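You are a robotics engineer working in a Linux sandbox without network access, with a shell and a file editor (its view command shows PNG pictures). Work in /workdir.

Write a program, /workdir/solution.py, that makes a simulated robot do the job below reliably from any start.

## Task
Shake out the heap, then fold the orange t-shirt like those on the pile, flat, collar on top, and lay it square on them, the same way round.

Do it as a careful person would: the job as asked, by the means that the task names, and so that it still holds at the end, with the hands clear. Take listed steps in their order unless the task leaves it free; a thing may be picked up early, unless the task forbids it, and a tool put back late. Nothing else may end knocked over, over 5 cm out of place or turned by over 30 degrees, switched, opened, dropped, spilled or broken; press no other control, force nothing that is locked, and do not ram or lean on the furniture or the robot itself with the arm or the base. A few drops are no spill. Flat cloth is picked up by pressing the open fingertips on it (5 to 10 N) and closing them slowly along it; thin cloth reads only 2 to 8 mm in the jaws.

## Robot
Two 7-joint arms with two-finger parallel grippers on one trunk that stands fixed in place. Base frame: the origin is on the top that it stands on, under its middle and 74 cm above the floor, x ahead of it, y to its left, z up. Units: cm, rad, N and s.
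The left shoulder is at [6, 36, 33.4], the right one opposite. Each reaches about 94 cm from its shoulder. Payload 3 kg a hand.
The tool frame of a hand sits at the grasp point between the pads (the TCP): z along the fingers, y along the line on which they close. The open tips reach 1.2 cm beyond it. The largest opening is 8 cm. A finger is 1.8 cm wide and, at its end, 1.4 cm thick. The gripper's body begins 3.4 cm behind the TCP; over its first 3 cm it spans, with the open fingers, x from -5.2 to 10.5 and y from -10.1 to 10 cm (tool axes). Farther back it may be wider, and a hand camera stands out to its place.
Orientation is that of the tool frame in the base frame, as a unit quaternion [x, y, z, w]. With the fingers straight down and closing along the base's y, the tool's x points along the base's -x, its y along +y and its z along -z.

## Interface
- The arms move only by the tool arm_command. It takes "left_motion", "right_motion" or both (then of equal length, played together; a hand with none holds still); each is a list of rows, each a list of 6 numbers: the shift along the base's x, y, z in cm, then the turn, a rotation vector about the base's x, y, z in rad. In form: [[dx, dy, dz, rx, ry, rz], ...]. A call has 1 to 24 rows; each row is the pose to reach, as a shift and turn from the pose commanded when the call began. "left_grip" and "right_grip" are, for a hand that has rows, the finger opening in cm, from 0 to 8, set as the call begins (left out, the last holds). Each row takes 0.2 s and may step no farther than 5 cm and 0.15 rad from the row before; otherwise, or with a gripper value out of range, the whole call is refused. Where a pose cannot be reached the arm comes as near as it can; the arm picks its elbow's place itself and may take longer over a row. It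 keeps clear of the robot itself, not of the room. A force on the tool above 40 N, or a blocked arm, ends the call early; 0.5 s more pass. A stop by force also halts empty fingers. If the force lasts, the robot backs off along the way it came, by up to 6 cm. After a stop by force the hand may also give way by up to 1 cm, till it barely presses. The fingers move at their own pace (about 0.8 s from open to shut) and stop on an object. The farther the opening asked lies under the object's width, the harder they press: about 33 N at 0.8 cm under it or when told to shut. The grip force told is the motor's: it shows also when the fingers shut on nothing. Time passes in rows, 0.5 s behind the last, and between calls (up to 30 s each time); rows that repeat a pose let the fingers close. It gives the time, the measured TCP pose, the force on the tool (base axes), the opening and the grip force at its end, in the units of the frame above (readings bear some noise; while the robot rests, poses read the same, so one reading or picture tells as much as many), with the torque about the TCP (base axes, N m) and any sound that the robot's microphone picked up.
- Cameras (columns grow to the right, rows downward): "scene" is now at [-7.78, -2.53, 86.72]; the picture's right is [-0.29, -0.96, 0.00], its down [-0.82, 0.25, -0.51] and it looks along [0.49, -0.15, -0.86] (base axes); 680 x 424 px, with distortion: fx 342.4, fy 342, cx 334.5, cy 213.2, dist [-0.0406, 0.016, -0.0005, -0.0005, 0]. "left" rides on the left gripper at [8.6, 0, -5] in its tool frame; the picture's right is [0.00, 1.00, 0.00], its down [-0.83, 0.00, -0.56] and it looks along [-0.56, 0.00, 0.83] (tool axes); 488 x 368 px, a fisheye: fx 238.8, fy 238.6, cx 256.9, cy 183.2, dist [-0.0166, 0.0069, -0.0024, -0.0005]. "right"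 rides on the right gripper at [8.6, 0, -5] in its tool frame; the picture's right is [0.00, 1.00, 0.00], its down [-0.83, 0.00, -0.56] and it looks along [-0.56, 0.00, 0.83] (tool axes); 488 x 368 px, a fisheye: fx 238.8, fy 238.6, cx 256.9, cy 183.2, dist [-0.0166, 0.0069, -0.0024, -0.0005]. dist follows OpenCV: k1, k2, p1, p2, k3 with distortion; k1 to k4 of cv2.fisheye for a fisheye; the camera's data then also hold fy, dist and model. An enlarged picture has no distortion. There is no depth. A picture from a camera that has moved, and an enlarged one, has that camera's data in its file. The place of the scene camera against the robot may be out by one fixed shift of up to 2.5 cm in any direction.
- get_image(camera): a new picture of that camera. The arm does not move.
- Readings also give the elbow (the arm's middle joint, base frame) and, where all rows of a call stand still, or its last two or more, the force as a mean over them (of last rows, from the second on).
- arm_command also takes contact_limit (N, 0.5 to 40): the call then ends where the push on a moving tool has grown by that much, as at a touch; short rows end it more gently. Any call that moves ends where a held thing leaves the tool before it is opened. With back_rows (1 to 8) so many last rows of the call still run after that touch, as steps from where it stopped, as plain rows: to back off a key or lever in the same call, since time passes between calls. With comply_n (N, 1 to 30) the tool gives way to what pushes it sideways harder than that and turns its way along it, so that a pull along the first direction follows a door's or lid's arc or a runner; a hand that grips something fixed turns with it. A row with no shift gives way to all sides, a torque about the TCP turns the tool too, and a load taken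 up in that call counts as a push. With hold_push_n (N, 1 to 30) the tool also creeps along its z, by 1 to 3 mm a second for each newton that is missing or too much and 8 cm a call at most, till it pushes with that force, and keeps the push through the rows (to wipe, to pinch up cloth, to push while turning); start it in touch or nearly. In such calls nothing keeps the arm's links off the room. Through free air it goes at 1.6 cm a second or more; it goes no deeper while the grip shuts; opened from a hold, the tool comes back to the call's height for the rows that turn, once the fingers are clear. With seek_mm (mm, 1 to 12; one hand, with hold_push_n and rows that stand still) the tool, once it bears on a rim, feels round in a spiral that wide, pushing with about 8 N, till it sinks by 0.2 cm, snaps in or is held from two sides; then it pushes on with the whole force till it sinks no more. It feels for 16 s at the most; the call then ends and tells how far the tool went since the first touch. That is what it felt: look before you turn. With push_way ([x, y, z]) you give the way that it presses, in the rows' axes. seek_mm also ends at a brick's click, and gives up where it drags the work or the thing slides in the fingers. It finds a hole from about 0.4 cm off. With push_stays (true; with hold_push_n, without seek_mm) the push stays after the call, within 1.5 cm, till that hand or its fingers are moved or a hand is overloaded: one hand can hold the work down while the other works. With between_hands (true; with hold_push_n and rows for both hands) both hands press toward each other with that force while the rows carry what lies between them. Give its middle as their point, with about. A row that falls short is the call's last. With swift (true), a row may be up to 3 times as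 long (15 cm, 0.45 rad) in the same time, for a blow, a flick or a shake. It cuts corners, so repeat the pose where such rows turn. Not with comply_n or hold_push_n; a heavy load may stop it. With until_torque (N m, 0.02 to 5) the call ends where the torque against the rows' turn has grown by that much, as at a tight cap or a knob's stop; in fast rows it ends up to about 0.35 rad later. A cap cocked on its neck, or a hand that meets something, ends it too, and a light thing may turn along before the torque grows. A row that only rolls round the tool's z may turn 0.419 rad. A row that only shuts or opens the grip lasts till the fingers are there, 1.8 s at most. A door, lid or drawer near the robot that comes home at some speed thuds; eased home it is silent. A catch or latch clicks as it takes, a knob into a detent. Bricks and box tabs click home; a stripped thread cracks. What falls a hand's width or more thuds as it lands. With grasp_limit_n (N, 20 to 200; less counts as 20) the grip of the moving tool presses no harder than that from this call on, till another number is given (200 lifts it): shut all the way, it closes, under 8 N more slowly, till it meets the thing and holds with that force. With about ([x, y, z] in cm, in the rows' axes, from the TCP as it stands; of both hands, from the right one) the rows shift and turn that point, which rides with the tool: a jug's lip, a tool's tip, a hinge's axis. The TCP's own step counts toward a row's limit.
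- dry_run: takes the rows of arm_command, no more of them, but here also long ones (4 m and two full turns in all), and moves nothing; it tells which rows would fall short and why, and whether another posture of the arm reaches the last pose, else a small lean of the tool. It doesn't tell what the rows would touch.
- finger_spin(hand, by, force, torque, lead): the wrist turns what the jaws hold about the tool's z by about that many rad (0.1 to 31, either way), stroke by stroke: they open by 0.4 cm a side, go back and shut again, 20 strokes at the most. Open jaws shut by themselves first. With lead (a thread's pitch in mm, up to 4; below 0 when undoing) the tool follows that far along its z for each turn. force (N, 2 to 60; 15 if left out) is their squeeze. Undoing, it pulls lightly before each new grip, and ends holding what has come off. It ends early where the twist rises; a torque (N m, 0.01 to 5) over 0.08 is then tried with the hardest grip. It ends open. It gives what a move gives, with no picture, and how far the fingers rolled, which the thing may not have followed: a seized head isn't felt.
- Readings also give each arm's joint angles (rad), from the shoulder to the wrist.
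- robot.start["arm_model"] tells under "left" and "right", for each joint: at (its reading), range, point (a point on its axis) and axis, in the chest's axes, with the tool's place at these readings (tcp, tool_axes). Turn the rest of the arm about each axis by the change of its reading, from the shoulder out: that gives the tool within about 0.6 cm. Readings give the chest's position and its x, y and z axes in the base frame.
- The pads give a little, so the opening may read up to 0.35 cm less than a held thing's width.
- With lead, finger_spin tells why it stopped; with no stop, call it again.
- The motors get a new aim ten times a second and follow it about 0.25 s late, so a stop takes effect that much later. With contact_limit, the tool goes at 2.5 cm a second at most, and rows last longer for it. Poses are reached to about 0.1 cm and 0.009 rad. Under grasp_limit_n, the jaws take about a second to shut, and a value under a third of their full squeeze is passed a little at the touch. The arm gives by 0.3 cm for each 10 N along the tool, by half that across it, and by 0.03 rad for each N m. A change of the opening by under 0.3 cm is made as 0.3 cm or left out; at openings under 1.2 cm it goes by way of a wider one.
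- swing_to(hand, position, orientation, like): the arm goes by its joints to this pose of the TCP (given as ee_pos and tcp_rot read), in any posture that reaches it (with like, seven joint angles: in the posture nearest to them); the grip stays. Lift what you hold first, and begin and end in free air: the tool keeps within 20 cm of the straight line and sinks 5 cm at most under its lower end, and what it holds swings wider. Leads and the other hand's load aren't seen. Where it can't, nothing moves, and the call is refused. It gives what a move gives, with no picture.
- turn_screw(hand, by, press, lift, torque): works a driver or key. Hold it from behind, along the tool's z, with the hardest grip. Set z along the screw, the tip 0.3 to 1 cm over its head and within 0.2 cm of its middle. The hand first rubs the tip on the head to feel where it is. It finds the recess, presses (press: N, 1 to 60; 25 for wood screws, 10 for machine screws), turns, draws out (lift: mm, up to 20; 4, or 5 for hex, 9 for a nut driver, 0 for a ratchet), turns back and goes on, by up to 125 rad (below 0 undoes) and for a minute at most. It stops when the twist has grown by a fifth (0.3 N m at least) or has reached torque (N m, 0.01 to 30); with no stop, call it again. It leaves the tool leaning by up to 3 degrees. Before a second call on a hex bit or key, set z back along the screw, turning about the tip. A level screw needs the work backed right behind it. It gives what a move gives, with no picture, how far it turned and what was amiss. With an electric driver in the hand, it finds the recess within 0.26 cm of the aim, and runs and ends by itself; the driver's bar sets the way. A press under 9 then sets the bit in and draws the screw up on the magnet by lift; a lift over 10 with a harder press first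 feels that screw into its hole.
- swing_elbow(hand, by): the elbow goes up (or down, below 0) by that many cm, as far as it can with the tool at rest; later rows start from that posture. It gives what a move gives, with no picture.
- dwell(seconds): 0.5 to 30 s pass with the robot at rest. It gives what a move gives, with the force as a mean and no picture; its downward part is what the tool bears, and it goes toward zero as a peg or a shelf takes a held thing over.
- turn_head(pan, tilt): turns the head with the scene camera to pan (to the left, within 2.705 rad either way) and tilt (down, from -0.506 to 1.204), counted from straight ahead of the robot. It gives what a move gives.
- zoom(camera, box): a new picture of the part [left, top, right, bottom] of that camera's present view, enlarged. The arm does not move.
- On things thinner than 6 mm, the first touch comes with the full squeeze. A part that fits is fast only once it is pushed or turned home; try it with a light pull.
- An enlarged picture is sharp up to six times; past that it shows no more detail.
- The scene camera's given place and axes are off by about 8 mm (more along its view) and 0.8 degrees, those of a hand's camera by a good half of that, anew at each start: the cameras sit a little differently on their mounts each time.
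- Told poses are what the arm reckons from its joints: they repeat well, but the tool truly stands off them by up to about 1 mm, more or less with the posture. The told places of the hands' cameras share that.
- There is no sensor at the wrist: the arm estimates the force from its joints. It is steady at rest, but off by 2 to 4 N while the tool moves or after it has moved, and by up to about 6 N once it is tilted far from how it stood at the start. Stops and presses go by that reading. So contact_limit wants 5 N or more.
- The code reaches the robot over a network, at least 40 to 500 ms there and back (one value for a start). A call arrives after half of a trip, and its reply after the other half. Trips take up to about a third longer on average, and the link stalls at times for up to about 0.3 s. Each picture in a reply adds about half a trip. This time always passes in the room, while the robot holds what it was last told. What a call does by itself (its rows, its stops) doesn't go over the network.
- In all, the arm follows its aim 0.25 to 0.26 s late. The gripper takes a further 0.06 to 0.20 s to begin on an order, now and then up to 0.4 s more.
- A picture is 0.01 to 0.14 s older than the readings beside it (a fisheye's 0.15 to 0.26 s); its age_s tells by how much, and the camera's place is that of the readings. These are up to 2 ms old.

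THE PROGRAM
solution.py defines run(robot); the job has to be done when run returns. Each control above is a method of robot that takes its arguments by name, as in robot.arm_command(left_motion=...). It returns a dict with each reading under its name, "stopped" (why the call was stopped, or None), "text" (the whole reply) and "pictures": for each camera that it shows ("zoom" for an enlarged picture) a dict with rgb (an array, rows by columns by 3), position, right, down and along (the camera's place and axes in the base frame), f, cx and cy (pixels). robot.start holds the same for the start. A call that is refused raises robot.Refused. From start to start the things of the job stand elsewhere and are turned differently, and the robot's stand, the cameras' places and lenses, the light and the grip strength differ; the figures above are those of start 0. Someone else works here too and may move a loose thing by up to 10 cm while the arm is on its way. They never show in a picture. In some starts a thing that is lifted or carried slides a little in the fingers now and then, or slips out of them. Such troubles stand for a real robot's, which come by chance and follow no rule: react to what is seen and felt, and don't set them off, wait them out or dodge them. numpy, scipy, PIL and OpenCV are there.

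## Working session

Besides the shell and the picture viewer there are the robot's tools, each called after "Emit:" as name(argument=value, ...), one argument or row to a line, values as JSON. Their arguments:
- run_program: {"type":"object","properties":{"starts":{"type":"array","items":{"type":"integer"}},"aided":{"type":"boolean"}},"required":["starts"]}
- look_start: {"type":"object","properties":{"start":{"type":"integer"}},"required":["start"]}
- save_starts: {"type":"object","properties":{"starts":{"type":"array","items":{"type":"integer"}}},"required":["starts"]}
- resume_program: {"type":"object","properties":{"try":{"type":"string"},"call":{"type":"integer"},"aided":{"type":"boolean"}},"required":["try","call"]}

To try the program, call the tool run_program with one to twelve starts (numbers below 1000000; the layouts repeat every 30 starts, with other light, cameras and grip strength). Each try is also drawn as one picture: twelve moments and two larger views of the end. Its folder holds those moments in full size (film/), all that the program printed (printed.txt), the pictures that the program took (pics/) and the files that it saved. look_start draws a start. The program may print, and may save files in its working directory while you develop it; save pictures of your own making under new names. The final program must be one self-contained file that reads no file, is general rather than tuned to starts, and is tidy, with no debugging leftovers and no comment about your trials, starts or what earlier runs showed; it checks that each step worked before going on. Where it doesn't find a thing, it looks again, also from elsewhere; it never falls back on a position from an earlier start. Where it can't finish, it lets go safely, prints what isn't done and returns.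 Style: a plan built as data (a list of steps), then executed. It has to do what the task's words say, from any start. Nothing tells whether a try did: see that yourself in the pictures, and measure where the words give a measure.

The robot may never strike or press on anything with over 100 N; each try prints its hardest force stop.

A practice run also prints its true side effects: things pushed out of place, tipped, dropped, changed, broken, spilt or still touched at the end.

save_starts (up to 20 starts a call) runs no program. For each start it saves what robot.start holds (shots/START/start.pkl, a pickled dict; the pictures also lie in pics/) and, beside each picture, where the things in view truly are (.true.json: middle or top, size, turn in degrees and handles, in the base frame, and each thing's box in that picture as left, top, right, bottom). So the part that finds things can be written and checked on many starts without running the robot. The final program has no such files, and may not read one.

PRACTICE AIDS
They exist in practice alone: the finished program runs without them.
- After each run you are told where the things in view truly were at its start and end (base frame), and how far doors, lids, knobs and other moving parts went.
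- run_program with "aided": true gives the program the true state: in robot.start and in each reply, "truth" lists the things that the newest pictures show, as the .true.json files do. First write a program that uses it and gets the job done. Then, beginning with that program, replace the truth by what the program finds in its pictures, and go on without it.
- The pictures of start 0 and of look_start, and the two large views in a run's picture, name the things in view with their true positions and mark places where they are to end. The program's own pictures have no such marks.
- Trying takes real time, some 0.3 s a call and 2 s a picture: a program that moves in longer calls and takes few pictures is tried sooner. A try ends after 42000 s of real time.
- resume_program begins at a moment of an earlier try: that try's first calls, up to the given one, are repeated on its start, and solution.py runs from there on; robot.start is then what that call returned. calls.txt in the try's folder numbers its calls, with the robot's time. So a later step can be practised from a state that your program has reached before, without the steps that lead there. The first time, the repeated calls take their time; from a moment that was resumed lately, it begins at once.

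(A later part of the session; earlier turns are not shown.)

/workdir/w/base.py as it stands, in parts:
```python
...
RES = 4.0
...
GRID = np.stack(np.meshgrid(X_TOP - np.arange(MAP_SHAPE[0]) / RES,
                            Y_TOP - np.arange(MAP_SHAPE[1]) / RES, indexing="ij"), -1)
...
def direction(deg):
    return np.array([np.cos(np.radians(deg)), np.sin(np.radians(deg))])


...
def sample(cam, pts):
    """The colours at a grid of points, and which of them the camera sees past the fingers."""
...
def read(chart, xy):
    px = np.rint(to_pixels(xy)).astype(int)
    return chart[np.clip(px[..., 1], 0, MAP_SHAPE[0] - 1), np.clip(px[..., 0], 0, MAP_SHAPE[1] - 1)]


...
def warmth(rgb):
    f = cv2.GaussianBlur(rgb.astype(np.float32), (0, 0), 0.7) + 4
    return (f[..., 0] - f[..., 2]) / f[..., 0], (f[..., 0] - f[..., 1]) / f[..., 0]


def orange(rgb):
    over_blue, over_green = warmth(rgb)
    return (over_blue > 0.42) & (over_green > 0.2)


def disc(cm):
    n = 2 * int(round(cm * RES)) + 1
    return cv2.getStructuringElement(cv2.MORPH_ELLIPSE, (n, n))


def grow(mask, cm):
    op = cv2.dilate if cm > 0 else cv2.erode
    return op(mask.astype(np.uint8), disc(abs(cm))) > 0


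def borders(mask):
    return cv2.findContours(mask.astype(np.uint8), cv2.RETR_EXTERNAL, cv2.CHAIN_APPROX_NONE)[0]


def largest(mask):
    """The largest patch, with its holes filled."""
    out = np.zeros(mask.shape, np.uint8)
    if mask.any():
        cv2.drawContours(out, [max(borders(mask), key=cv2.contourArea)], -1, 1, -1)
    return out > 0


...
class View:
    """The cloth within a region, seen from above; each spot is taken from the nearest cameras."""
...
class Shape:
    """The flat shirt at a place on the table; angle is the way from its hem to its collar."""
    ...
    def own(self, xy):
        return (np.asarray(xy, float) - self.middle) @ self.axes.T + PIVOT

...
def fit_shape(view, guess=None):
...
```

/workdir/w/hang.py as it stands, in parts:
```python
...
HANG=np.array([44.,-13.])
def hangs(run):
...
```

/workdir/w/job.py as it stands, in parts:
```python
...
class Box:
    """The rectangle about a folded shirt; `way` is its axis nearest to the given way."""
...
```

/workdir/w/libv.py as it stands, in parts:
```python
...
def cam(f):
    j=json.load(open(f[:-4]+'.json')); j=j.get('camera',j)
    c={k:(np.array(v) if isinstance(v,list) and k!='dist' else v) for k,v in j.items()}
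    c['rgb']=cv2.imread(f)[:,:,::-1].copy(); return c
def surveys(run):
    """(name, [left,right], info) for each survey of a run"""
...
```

View /tmp/a.png

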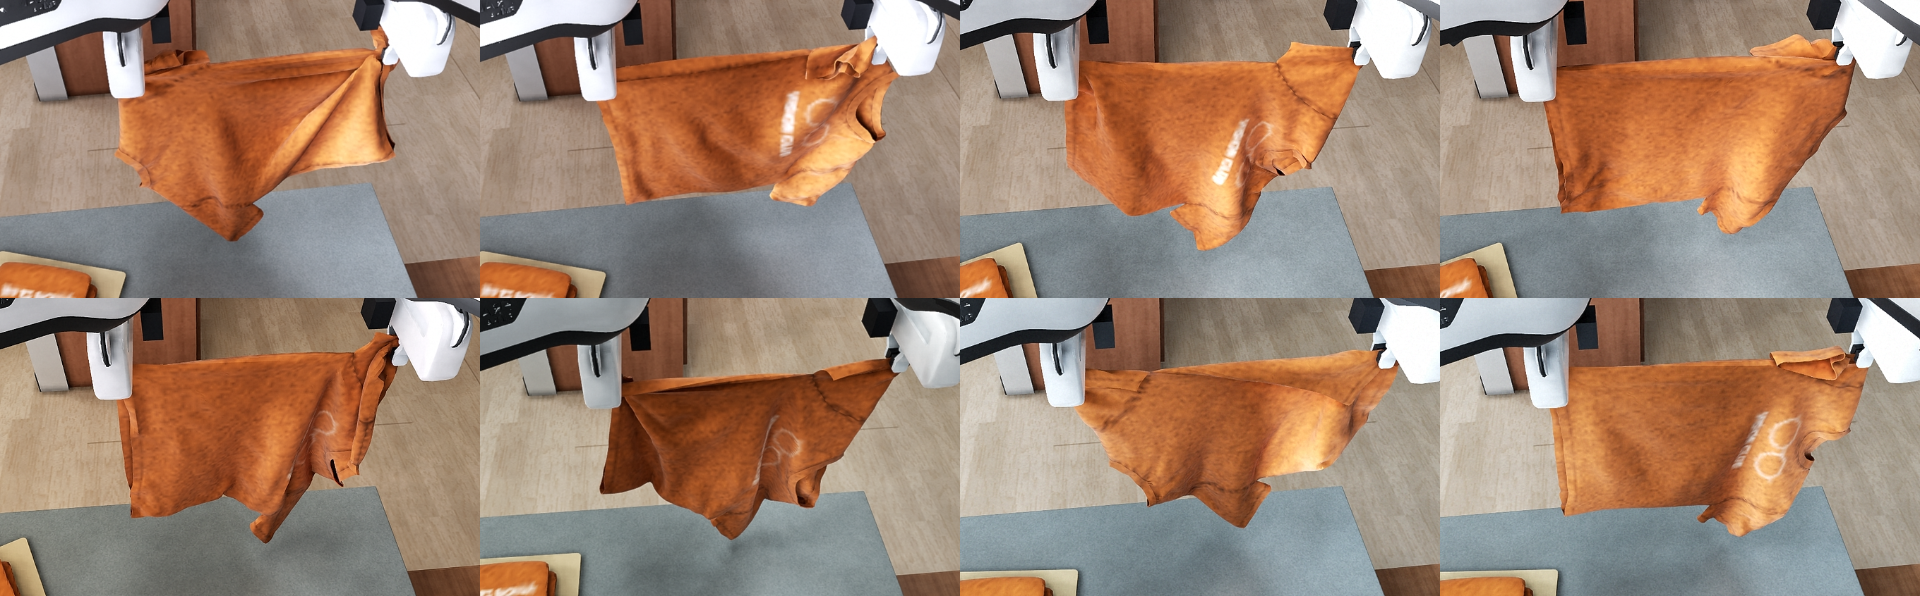

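```bash
cd /workdir/w; cat > hang2.py <<'E'
from hang import *
H=hangs('017')
z, y = np.meshgrid(np.arange(44.5, -2, -1 / RES), np.arange(32, -32, -1 / RES), indexing="ij")
spots = np.dstack([np.full(z.shape, HANG[0]), HANG[1] + y, z])
ims=[]
for n,f,i in H:
    rgb,seen=sample(cam(f),spots)
    ob,og=warmth(rgb)
    m=orange(rgb)|((rgb[...,0]>240)&(ob>0.27)&(og>0.07))
    cloth=largest(grow(grow(grow(grow(m&seen&(y<24),-0.25),0.25),0.5),-0.5))
    pale=cv2.morphologyEx(1-ob,cv2.MORPH_TOPHAT,disc(1.5))
    inner=grow(cloth,-1.25)&(z<39)
    pr=[(inner&(pale>t)).sum()/16 for t in (0.07,0.1,0.14)]
    T=i['T']; top=T[:,2]>39.5
    kind=''.join(c+('l' if p[1]>-13 else 'r') for c,p in zip('HHSSN',T) if p[2]>39.5 and abs(p[1]+13)>i['span']/2-5)
    depth=np.where(cloth.any(0),46-np.where(cloth,z,99).min(0),0); ys=y[0]
    low=z[cloth].min(); off=y[cloth&(z<low+4)].mean()
    # outline features
    ins=np.abs(ys)<i['span']/2
    d=cv2.GaussianBlur(depth.astype(np.float32)[None],(0,0),2)[0]
    k=int(np.abs(ys-off).argmin())
    def notch(sl):
        pts=np.c_[np.arange(len(d))[sl]/4,d[sl]]; pts=pts[pts[:,1]>20]
        if len(pts)<5: return 0
        h=cv2.convexHull(np.float32(np.vstack([pts,[pts[0,0],0],[pts[-1,0],0]])))
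        return max(cv2.pointPolygonTest(h,(float(a),float(b)),True) for a,b in pts)
    nl,nr=notch(slice(0,k+1)),notch(slice(k,None))
    print('%-6s %-8s span %.0f area %4.0f fill %.1f depth %.0f off %5.1f notch %.1f %.1f print'%(n,kind,i['span'],cloth.sum()/16,cloth.sum()/16/i['span'],46-low,off,nl,nr),np.round(pr,1))
    im=rgb[:,:,::-1].copy(); im[inner&(pale>0.1)]=(255,0,255); cv2.drawContours(im,borders(cloth),-1,(0,255,0),1)
    im=cv2.resize(im,(200,146),interpolation=cv2.INTER_AREA); cv2.putText(im,n+' '+kind,(3,140),0,.45,(0,0,0),2); ims.append(im)
while len(ims)%10: ims.append(ims[0]*0)
cv2.imwrite('/tmp/a.png',np.vstack([np.hstack(ims[k:k+10]) for k in range(0,len(ims),10)]))
E
python3 hang2.py
```

```text
0:6    HlSr     span 43 area  743 fill 17.3 depth 27 off -11.6 notch 0.0 1.4 print [64.6 50.3 38.1]
0:11   HlNr     span 40 area  934 fill 23.3 depth 31 off  -8.9 notch 1.4 0.0 print [11.9  4.9  0.6]
0:16   HlSr     span 33 area 1251 fill 37.9 depth 42 off  -8.8 notch 9.5 0.3 print [82.2 64.1 49.8]
1:6    HlNr     span 36 area  667 fill 18.4 depth 36 off  -0.6 notch 0.0 1.1 print [0. 0. 0.]
1:11   HlNr     span 43 area  643 fill 14.9 depth 25 off  10.0 notch 0.0 0.0 print [2.6 0.4 0.1]
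1:16   HlSr     span 36 area 1177 fill 33.1 depth 38 off  -2.2 notch 5.1 1.6 print [6.2 1.2 0.5]
2:6    HlNr     span 47 area 1106 fill 23.3 depth 40 off   2.0 notch 0.1 13.7 print [0.3 0.  0. ]
2:11   HlSr     span 34 area 1324 fill 38.6 depth 48 off  -4.1 notch 11.3 3.4 print [4.5 0.1 0. ]
3:6    HlHlNr   span 42 area  391 fill 9.3 depth 20 off  -7.6 notch 0.0 0.0 print [0.4 0.  0. ]
3:11   Sr       span 43 area  856 fill 20.0 depth 37 off   3.9 notch 0.2 2.8 print [92.4 62.6 37.8]
3:16   HlSr     span 39 area  690 fill 17.8 depth 30 off   6.8 notch 0.0 1.0 print [26.2  8.8  0.9]
3:21   HlSr     span 34 area  852 fill 24.8 depth 38 off   0.4 notch 5.8 1.2 print [69.4 49.  37.8]
3:27   HrNl     span 41 area  186 fill 4.5 depth 9 off   0.7 notch 0.0 0.0 print [0.6 0.5 0. ]
3:32   HrSl     span 39 area  952 fill 24.5 depth 30 off  -2.1 notch 0.1 6.8 print [64.  46.  28.2]
3:37   Sl       span 38 area  731 fill 19.2 depth 26 off  -5.7 notch 0.2 0.9 print [44.  24.5 10.4]
4:6    HlNr     span 41 area  798 fill 19.6 depth 32 off  -8.3 notch 0.1 4.4 print [7.5 4.4 1.6]
4:11   Sr       span 39 area 1204 fill 30.6 depth 42 off   7.7 notch 3.6 2.5 print [82.2 63.2 50.4]
4:16   HlSr     span 33 area 1212 fill 36.7 depth 48 off  -6.1 notch 8.2 5.2 print [40.2 22.6  5.6]
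5:6    HlNr     span 38 area  776 fill 20.6 depth 38 off  -1.0 notch 0.1 1.0 print [10.1  1.2  0. ]
5:16   HrSl     span 42 area  710 fill 16.7 depth 27 off  -0.8 notch 1.1 0.0 print [55.1 45.6 35.9]
5:21   HrSl     span 32 area 1103 fill 34.8 depth 44 off   2.4 notch 0.4 8.5 print [37.4 12.9  1.3]
5:26   HlSr     span 34 area 1094 fill 32.4 depth 35 off -12.3 notch 5.0 0.4 print [64.3 46.2 36.9]
5:31   HlSr     span 36 area 1223 fill 34.3 depth 43 off  -8.7 notch 8.2 0.8 print [13.4  7.   1.6]
6:6    HlHlNr   span 36 area  517 fill 14.5 depth 22 off  -2.9 notch 0.0 -0.0 print [14.1  7.2  2.6]
6:11   HlSr     span 35 area 1260 fill 36.2 depth 48 off  -1.1 notch 5.4 3.8 print [81.9 55.2 38.6]
6:16   HlSr     span 35 area 1316 fill 37.3 depth 44 off  -8.9 notch 8.5 0.4 print [3.6 0.1 0. ]
6:21   HlSr     span 34 area 1360 fill 40.0 depth 47 off  -4.9 notch 7.8 3.9 print [68.5 53.5 43.8]
6:26   HlSr     span 35 area 1408 fill 39.9 depth 44 off  -6.7 notch 7.5 0.5 print [3.6 0.2 0.1]
6:31   HlSr     span 34 area 1413 fill 41.4 depth 47 off  -8.5 notch 9.0 0.6 print [79.9 61.7 48.8]
6:36   HlSr     span 35 area 1401 fill 40.5 depth 48 off  -6.5 notch 8.0 2.5 print [10.4  2.3  0. ]
6:41   HlSr     span 35 area 1351 fill 38.4 depth 46 off  -8.8 notch 9.2 0.7 print [89.9 62.6 45.1]
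7:11   HrNl     span 41 area  816 fill 19.8 depth 31 off  -1.1 notch 4.9 4.2 print [30.1 16.   5.8]
7:16   HrSl     span 37 area 1174 fill 31.9 depth 47 off  -2.6 notch 3.9 2.6 print [69.8 54.8 44.4]
7:21   HrSl     span 38 area 1038 fill 27.4 depth 38 off   5.4 notch 0.1 4.4 print [99.4 61.6 29.8]
7:26   HlSr     span 34 area  905 fill 26.5 depth 34 off  -6.5 notch 2.0 0.9 print [104.4  89.6  75.1]
7:31   HlSr     span 46 area  830 fill 18.2 depth 32 off  10.9 notch 0.0 0.7 print [57.2 35.4 12.8]
8:6    HlSlSr   span 39 area  520 fill 13.3 depth 23 off  -1.6 notch 0.0 0.0 print [7.8 2.3 0.2]
8:11   HlSr     span 32 area 1187 fill 37.2 depth 47 off  -3.5 notch 9.2 5.6 print [45.5 24.8 10.3]
8:16   HlSr     span 35 area 1414 fill 40.0 depth 46 off  -8.5 notch 8.8 0.8 print [0.6 0.  0. ]
8:21   HlSr     span 36 area 1503 fill 42.3 depth 47 off -10.5 notch 8.4 0.4 print [75.9 65.1 53.6]
8:26   HlSr     span 34 area 1541 fill 45.2 depth 48 off  -8.0 notch 8.9 0.5 print [0.9 0.  0. ]
8:31   HlSr     span 36 area 1500 fill 42.3 depth 45 off  -8.7 notch 7.4 0.7 print [94.9 64.5 47.8]
8:36   HlSr     span 35 area 1437 fill 41.1 depth 48 off  -8.9 notch 7.8 4.1 print [2.4 0.9 0. ]
8:41   HlSr     span 34 area 1466 fill 42.6 depth 48 off  -8.8 notch 7.6 1.1 print [87.4 66.  50.6]
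9:6    HlSr     span 46 area 1346 fill 29.5 depth 44 off   2.1 notch 0.0 1.0 print [67.3 53.7 41.6]
9:11   HlSr     span 34 area 1278 fill 38.0 depth 44 off  -5.5 notch 4.0 1.3 print [16.   2.9  0. ]
9:16   HlSr     span 36 area 1334 fill 37.5 depth 46 off  -9.1 notch 10.9 0.9 print [78.8 65.4 55.4]
10:6   HlNr     span 38 area 1106 fill 29.2 depth 46 off   0.2 notch 0.1 9.5 print [8.  5.8 4.1]
10:11  HrNl     span 38 area  736 fill 19.4 depth 26 off  14.4 notch 0.0 2.9 print [23.2  8.4  2.6]
10:16  HrSl     span 50 area 1007 fill 20.3 depth 31 off  -8.1 notch 1.1 0.0 print [69.7 56.8 46.6]
10:21  HrSl     span 34 area 1255 fill 37.4 depth 48 off   3.7 notch 1.0 9.0 print [35.2 13.9  2.1]
10:26  HlSr     span 34 area 1152 fill 33.8 depth 45 off  -1.1 notch 5.5 6.5 print [74.9 45.8 24.6]
10:31  HlSr     span 28 area 1268 fill 44.5 depth 48 off  -9.2 notch 9.6 6.9 print [17.2  4.5  0. ]
10:36  Hl       span 32 area 1270 fill 40.3 depth 47 off -22.5 notch 11.1 -0.0 print [69.1 60.1 50.2]
11:6   HlHlNr   span 40 area  798 fill 19.7 depth 31 off -10.3 notch 0.2 2.2 print [19.2  8.1  2.4]
11:11  HlSr     span 38 area 1320 fill 35.0 depth 44 off   0.6 notch 9.0 1.6 print [90.5 64.1 44.9]
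11:16  Sl       span 37 area 1110 fill 30.1 depth 42 off  -6.0 notch 4.8 5.4 print [7.5 1.  0. ]
11:21  HrSl     span 37 area 1448 fill 39.2 depth 47 off   7.5 notch 0.2 7.2 print [87.2 58.4 43.8]
11:26  HlSr     span 34 area 1296 fill 38.1 depth 38 off -10.2 notch 5.9 0.3 print [27.5 11.2  5.2]
11:31  HlSr     span 36 area 1436 fill 39.6 depth 45 off -11.1 notch 7.3 0.1 print [71.  55.4 43.3]
11:36  HlSr     span 36 area 1392 fill 39.0 depth 48 off  -8.8 notch 9.4 5.5 print [5.9 2.7 1.1]
```

View /tmp/a.png

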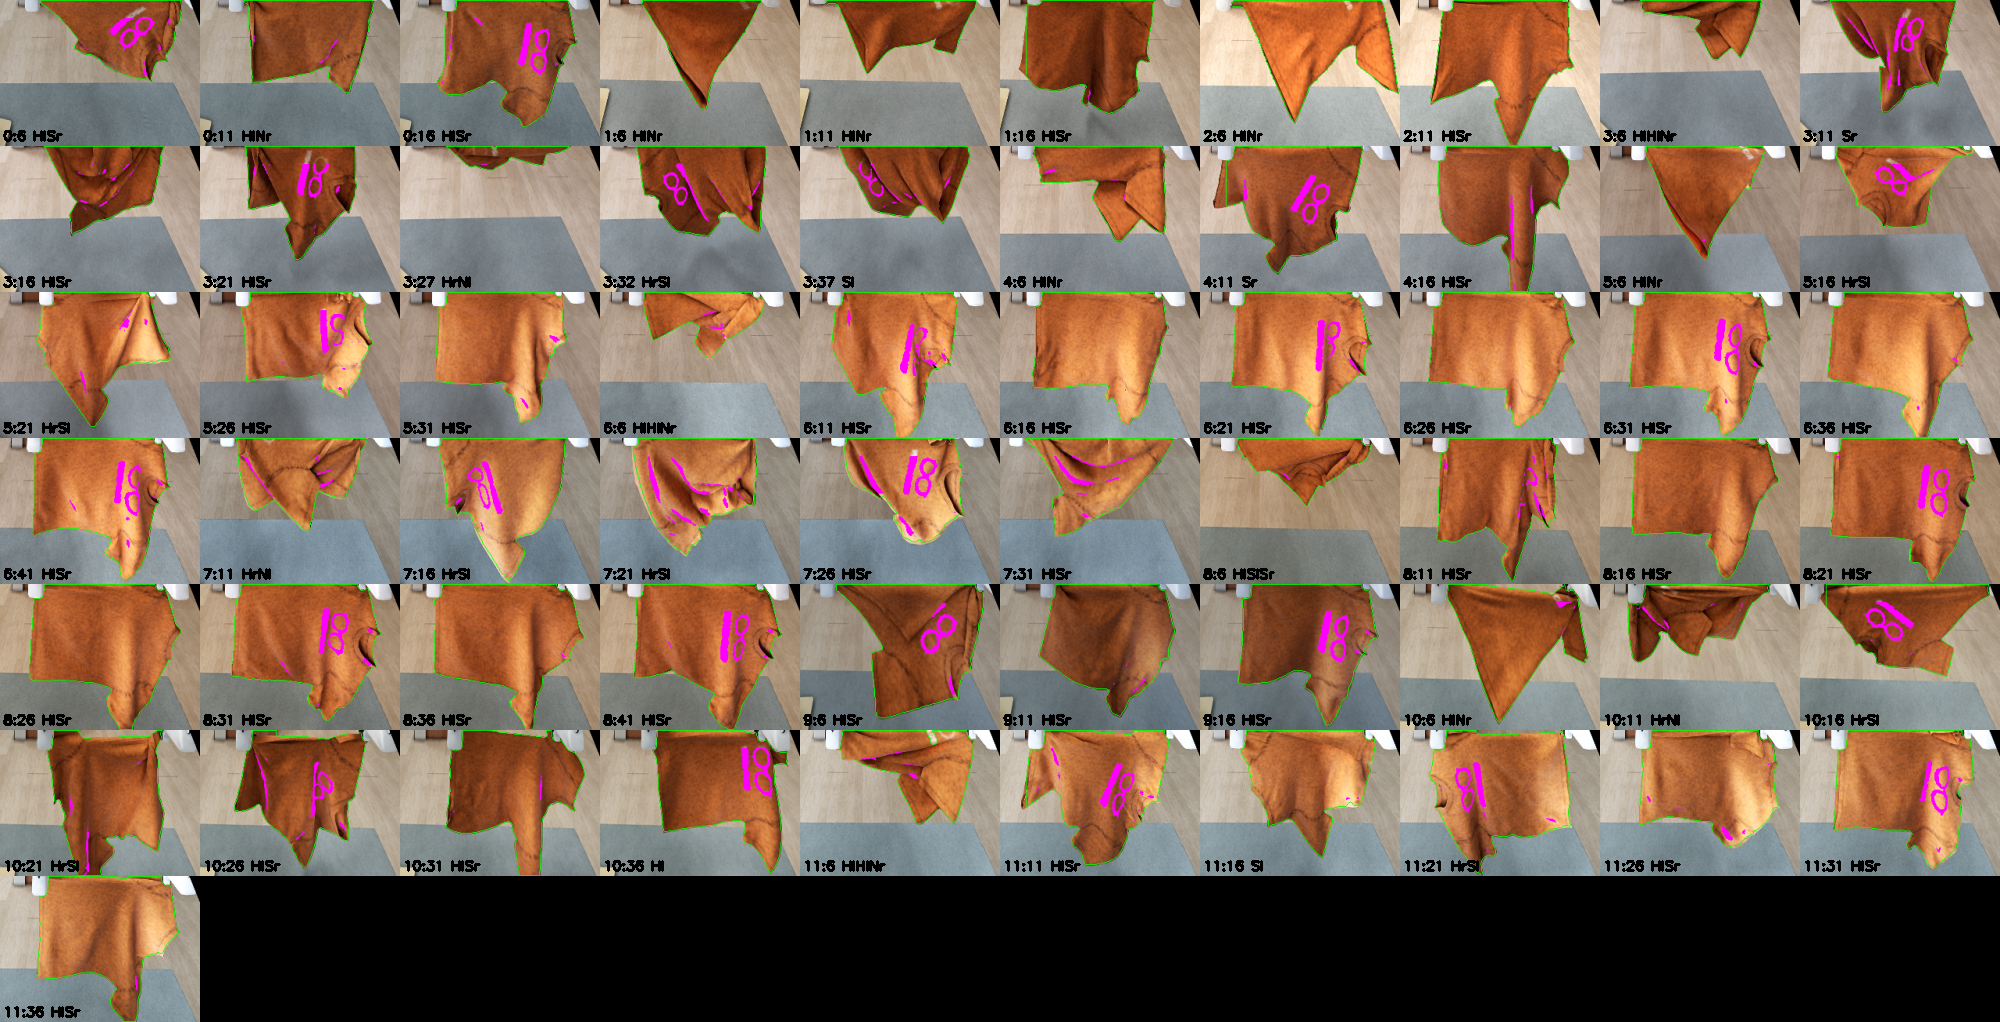

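```bash
cd /workdir/w; cat > t14.py <<'E'
from libv import *
exec(open('dbg.py').read()+open('base.py').read()+open('job.py').read())
def log(*a): pass
S=surveys('017')
for k,(name,p,i) in enumerate(S):
    if i['kind']!='strip': continue
    reg=(GRID[...,0]<i['far']+.3)&(GRID[...,1]>i['side']+.3)&(GRID[...,1]<15.5)&(GRID[...,0]>10)
    v0=View([cam(f) for f in S[k-1][1]],reg); s=fit_shape(v0,Shape((31,-11),-92.)); own=s.own(v0.points)
    v=View([cam(f) for f in p],reg,0.7); b=Box(v,direction(-90))
    o=(v.points-b.middle)@np.array([b.across,b.way]).T+(0,b.length/2)
    vs=(3,12,21,30,35)
    near=np.array([own[abs(own[:,1]-t)<1,0].max() for t in vs]); w=np.array([np.ptp(o[abs(o[:,1]-t)<1,0]) for t in vs])
    mid=np.array([(o[abs(o[:,1]-t)<1,0].max()+o[abs(o[:,1]-t)<1,0].min())/2 for t in vs])
    print(name,'near',near.round(1),'w',w.round(1),'far',(w-near).round(1),'mid',mid.round(1),'shape',s.middle.round(1),s.angle,'strip',b.middle.round(1),round(b.angle),'len %.1f'%np.ptp(o[:,1]))
E
python3 t14.py 2>&1 | grep -v mismatch; cd ..; for s in 0 1 2 4 9; do sed -n '/^FAR/,/MEASURE/p' runs/017_start$s/log.txt | grep "t=" | head -1| cut -c1-190 | sed -e 's/ q([^)]*)//g'; done; grep -h "^table" runs/017_start*/log.txt | tr '\n' ';'; grep -h -B3 -A3 "force\b\|stopped\|above 40" runs/017_start7/log.txt | cut -c1-250| sed -e 's/ q([^)]*)//g' | head -20; grep -h -B8 "^TROUBLE" runs/017_start{5,7}/log.txt | cut -c1-170| sed -e 's/ q([^)]*)//g'
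```

```text
0:20 near [5.6 5.7 6.  5.9 6.2] w [15.  15.  15.3 15.  15.8] far [9.5 9.4 9.3 9.2 9.5] mid [ 0.  -0.1  0.1 -0.3 -0.5] shape [29.2 -8.5] -91.0 strip [40.2 -8.8] -91 len 44.0
1:20 near [6.7 7.4 7.6 6.7 7.3] w [14.3 14.5 14.3 14.5 14.8] far [7.5 7.1 6.7 7.8 7.5] mid [ 0.1  0.3  0.3 -0.5 -0.4] shape [32.3 -7.6] -89.0 strip [ 41.9 -10. ] -89 len 43.5
2:15 near [7.3 7.7 8.  8.8 9. ] w [15.3 15.6 15.6 15.3 15.1] far [7.9 7.9 7.6 6.5 6.1] mid [ 0.  -0.3 -0.5  0.4  1. ] shape [32.2 -8. ] -88.0 strip [40.5 -7.6] -88 len 44.0
4:20 near [6.6 6.9 7.  6.8 6.8] w [15.8 16.  15.5 14.8 15.2] far [9.2 9.1 8.5 7.9 8.5] mid [ 0.3 -0.1 -0.4 -0.3 -0. ] shape [ 31.7 -10. ] -91.0 strip [ 41.6 -10.2] -90 len 45.0
Traceback (most recent call last):
  File "/workdir/w/t14.py", line 12, in <module>
    near=np.array([own[abs(own[:,1]-t)<1,0].max() for t in vs]); w=np.array([np.ptp(o[abs(o[:,1]-t)<1,0]) for t in vs])
                                                                             ~~~~~~^^^^^^^^^^^^^^^^^^^^^^
ValueError: zero-size array to reduction operation maximum which has no identity
  t=144.3 l (44.8 11.3 2.7) w0.41 F(0 1 -0) e19 r (40.9 -21.5 3.5) w0.29 F(1 0 0) e22 118s  
  t=144.6 l (44.7 10.3 2.7) w0.40 F(2 0 1) e18 r (42.5 -23.4 3.6) w0.30 F(1 0 1) e22 119s  
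  t=112.7 l (43.7 11.7 2.6) w0.34 F(0 1 -2) e18 r (41.2 -20.7 3.6) w0.39 F(1 -1 1) e22 167s  
  t=140.3 l (45.9 9.2 2.8) w0.32 F(1 1 -0) e19 r (41.8 -23.8 3.6) w0.25 F(1 0 0) e22 89s  
  t=156.0 l (45.0 8.2 2.7) w0.45 F(-3 0 -0) e18 r (41.3 -25.1 3.5) w0.30 F(1 3 2) e22 125s  
table 55.8 -43.3 left_end 12.0;table 55.8 -42.7 left_end 12.0;table 55.3 -42.1 left_end 11.2;table 56.3 -42.3 left_end 9.0;table 55.0 -42.0 left_end 12.0;table 55.7 -42.6 left_end 11.8;table 55.7 -42.9 left_end 12.0;table 56.0 -42.4 left_end 7.5;table 56.0 -42.4 left_end 8.8;table 55.5 -42.3 left_end 12.0;table 55.1 -43.1 left_end 12.0;table 56.4 -43.0 left_end 12.0;  t=55.9 l (44.0 -0.9 46.1) w0.63 F(-1 1 -1) e9 r (44.0 -24.9 46.0) w0.50 F(-0 0 -1) e6 71s  
  t=59.0 l (44.0 -0.9 46.0) w0.63 F(-0 0 -1) e9 r (44.1 -25.0 46.0) w0.50 F(-0 1 -1) e-2 99s {'SWING': 'right'} 
  t=59.9 l (44.0 5.2 46.0) w0.63 F(1 -0 -1) e7 r (43.9 -31.3 46.0) w0.50 F(1 2 0) e-4 29s  
  t=62.5 l (44.0 10.5 46.0) w0.00 F(-1 0 0) e5 r (44.0 -36.4 46.0) w0.50 F(-1 1 -0) e-4 69s {'contact_limit': 6} stopped in row 6 (left hand): the held thing left the tool; the com
TROUBLE the cloth slipped from the fingers
  t=63.2 l (44.0 10.5 44.0) w5.00 F(-0 -0 -0) e5 r (44.0 -36.4 48.0) w0.50 F(-0 1 -2) e-4 24s {'left_grip': 5.0} 
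  t=67.5 l (42.0 30.0 30.0) w5.00 F(0 -0 0) e-2 r (37.9 -24.1 6.0) w0.50 F(-0 2 0) e17 259s  
--
  t=99.5 l (47.5 -9.7 1.6) w0.40 F(-0 0 7) e24 r (43.1 -38.9 16.9) w0.48 F(-0 0 -0) e7 153s {'left_grip': 0.0, 'hold_push_n': 7} 
PINCH {'left': ([47.4, -9.6], 2.1, -120, 0, 0.4)}
  t=103.2 l (43.9 3.8 45.6) w0.38 F(-1 -0 -0) e8 r (44.0 -29.8 45.9) w0.48 F(-0 1 -1) e-3 225s  
  t=106.0 l (43.9 8.3 46.0) w0.38 F(0 -4 -0) e6 r (44.0 -34.3 46.0) w0.48 F(-0 5 -0) e-4 82s {'contact_limit': 6} stopped in row 6 (right hand): the force on the tool changed by as
TAUT 41.2
  t=107.7 l (44.1 7.7 45.8) w0.38 F(1 -2 -0) e6 r (44.1 -33.7 45.9) w0.48 F(-0 2 -1) e-4 49s {'swift': True} 
    T [[44.1, -33.1, 44.3], [41.9, -28.9, 29.9], [39.3, 2.8, 28.2], [32.4, -11.9, 30.5]] [43.4, 5.8, 45.4] 0.24 46.2
--
  aim right [-0.2  0. ] 0.03
  t=124.8 l (31.8 -0.6 1.8) w3.99 F(0 1 1) e19 r (39.1 -25.8 1.8) w3.99 F(-0 1 0) e23 21s  
  t=126.0 l (31.9 -0.6 1.5) w3.97 F(-0 1 6) e19 r (39.1 -25.7 1.5) w3.99 F(-0 1 6) e23 29s {'hold_push_n': 7} 
  t=126.8 l (31.9 -0.6 1.5) w0.27 F(0 0 3) e19 r (39.2 -25.7 1.5) w0.36 F(-1 0 2) e23 31s {'left_grip': 0.0, 'right_grip': 0.0, 'hold_push_n': 7} stopped in row 1 (right hand): the forc
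  show 10 close
  aim right [0.  0.2] 0.11
  t=73.3 l (29.9 5.5 1.8) w3.98 F(-1 0 2) e18 r (38.5 -25.4 2.0) w4.01 F(0 -1 8) e22 83s  
  t=74.6 l (29.9 5.4 1.6) w3.98 F(-2 1 5) e18 r (38.5 -25.4 2.1) w4.01 F(0 -1 8) e22 120s {'hold_push_n'
  t=80.3 l (29.9 5.4 1.6) w0.53 F(-3 -1 7) e18 r (38.5 -25.3 1.9) w0.29 F(0 0 7) e22 456s {'left_grip':
PINCH {'left': ([29.8, 5.5], 2.7, -74, 0, 0.53), 'right': ([38.5, -25.4], 2.2, 106, 0, 0.29)}
  t=83.4 l (44.0 3.0 45.9) w0.50 F(-2 0 -1) e8 r (43.9 -29.0 45.8) w0.26 F(0 1 -2) e-3 181s  
  t=87.2 l (44.0 10.9 45.9) w0.50 F(-2 0 1) e5 r (44.0 -37.0 46.0) w0.00 F(1 1 -1) e-4 179s {'contac
TROUBLE the cloth slipped from the fingers
--
  t=44.9 l (46.3 -5.9 1.8) w3.99 F(1 1 5) e23 r (43.0 -38.9 17.0) w0.50 F(-0 2 -0) e5 39s {'hold_push_
  t=50.4 l (46.3 -5.9 1.9) w0.69 F(0 -1 7) e23 r (43.0 -38.9 17.0) w0.50 F(-0 2 -0) e5 200s {'left_gri
PINCH {'left': ([46.2, -5.8], 1.9, -75, 0, 0.69)}
  t=54.2 l (43.9 5.3 45.6) w0.63 F(0 -0 -0) e7 r (44.0 -31.5 46.0) w0.50 F(0 1 -0) e4 129s  
  t=55.9 l (44.0 -0.9 46.1) w0.63 F(-1 1 -1) e9 r (44.0 -24.9 46.0) w0.50 F(-0 0 -1) e6 71s  
  t=59.0 l (44.0 -0.9 46.0) w0.63 F(-0 0 -1) e9 r (44.1 -25.0 46.0) w0.50 F(-0 1 -1) e-2 99s {'SWING': 
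  t=59.9 l (44.0 5.2 46.0) w0.63 F(1 -0 -1) e7 r (43.9 -31.3 46.0) w0.50 F(1 2 0) e-4 29s  
  t=62.5 l (44.0 10.5 46.0) w0.00 F(-1 0 0) e5 r (44.0 -36.4 46.0) w0.50 F(-1 1 -0) e-4 69s {'contac
TROUBLE the cloth slipped from the fingers
```

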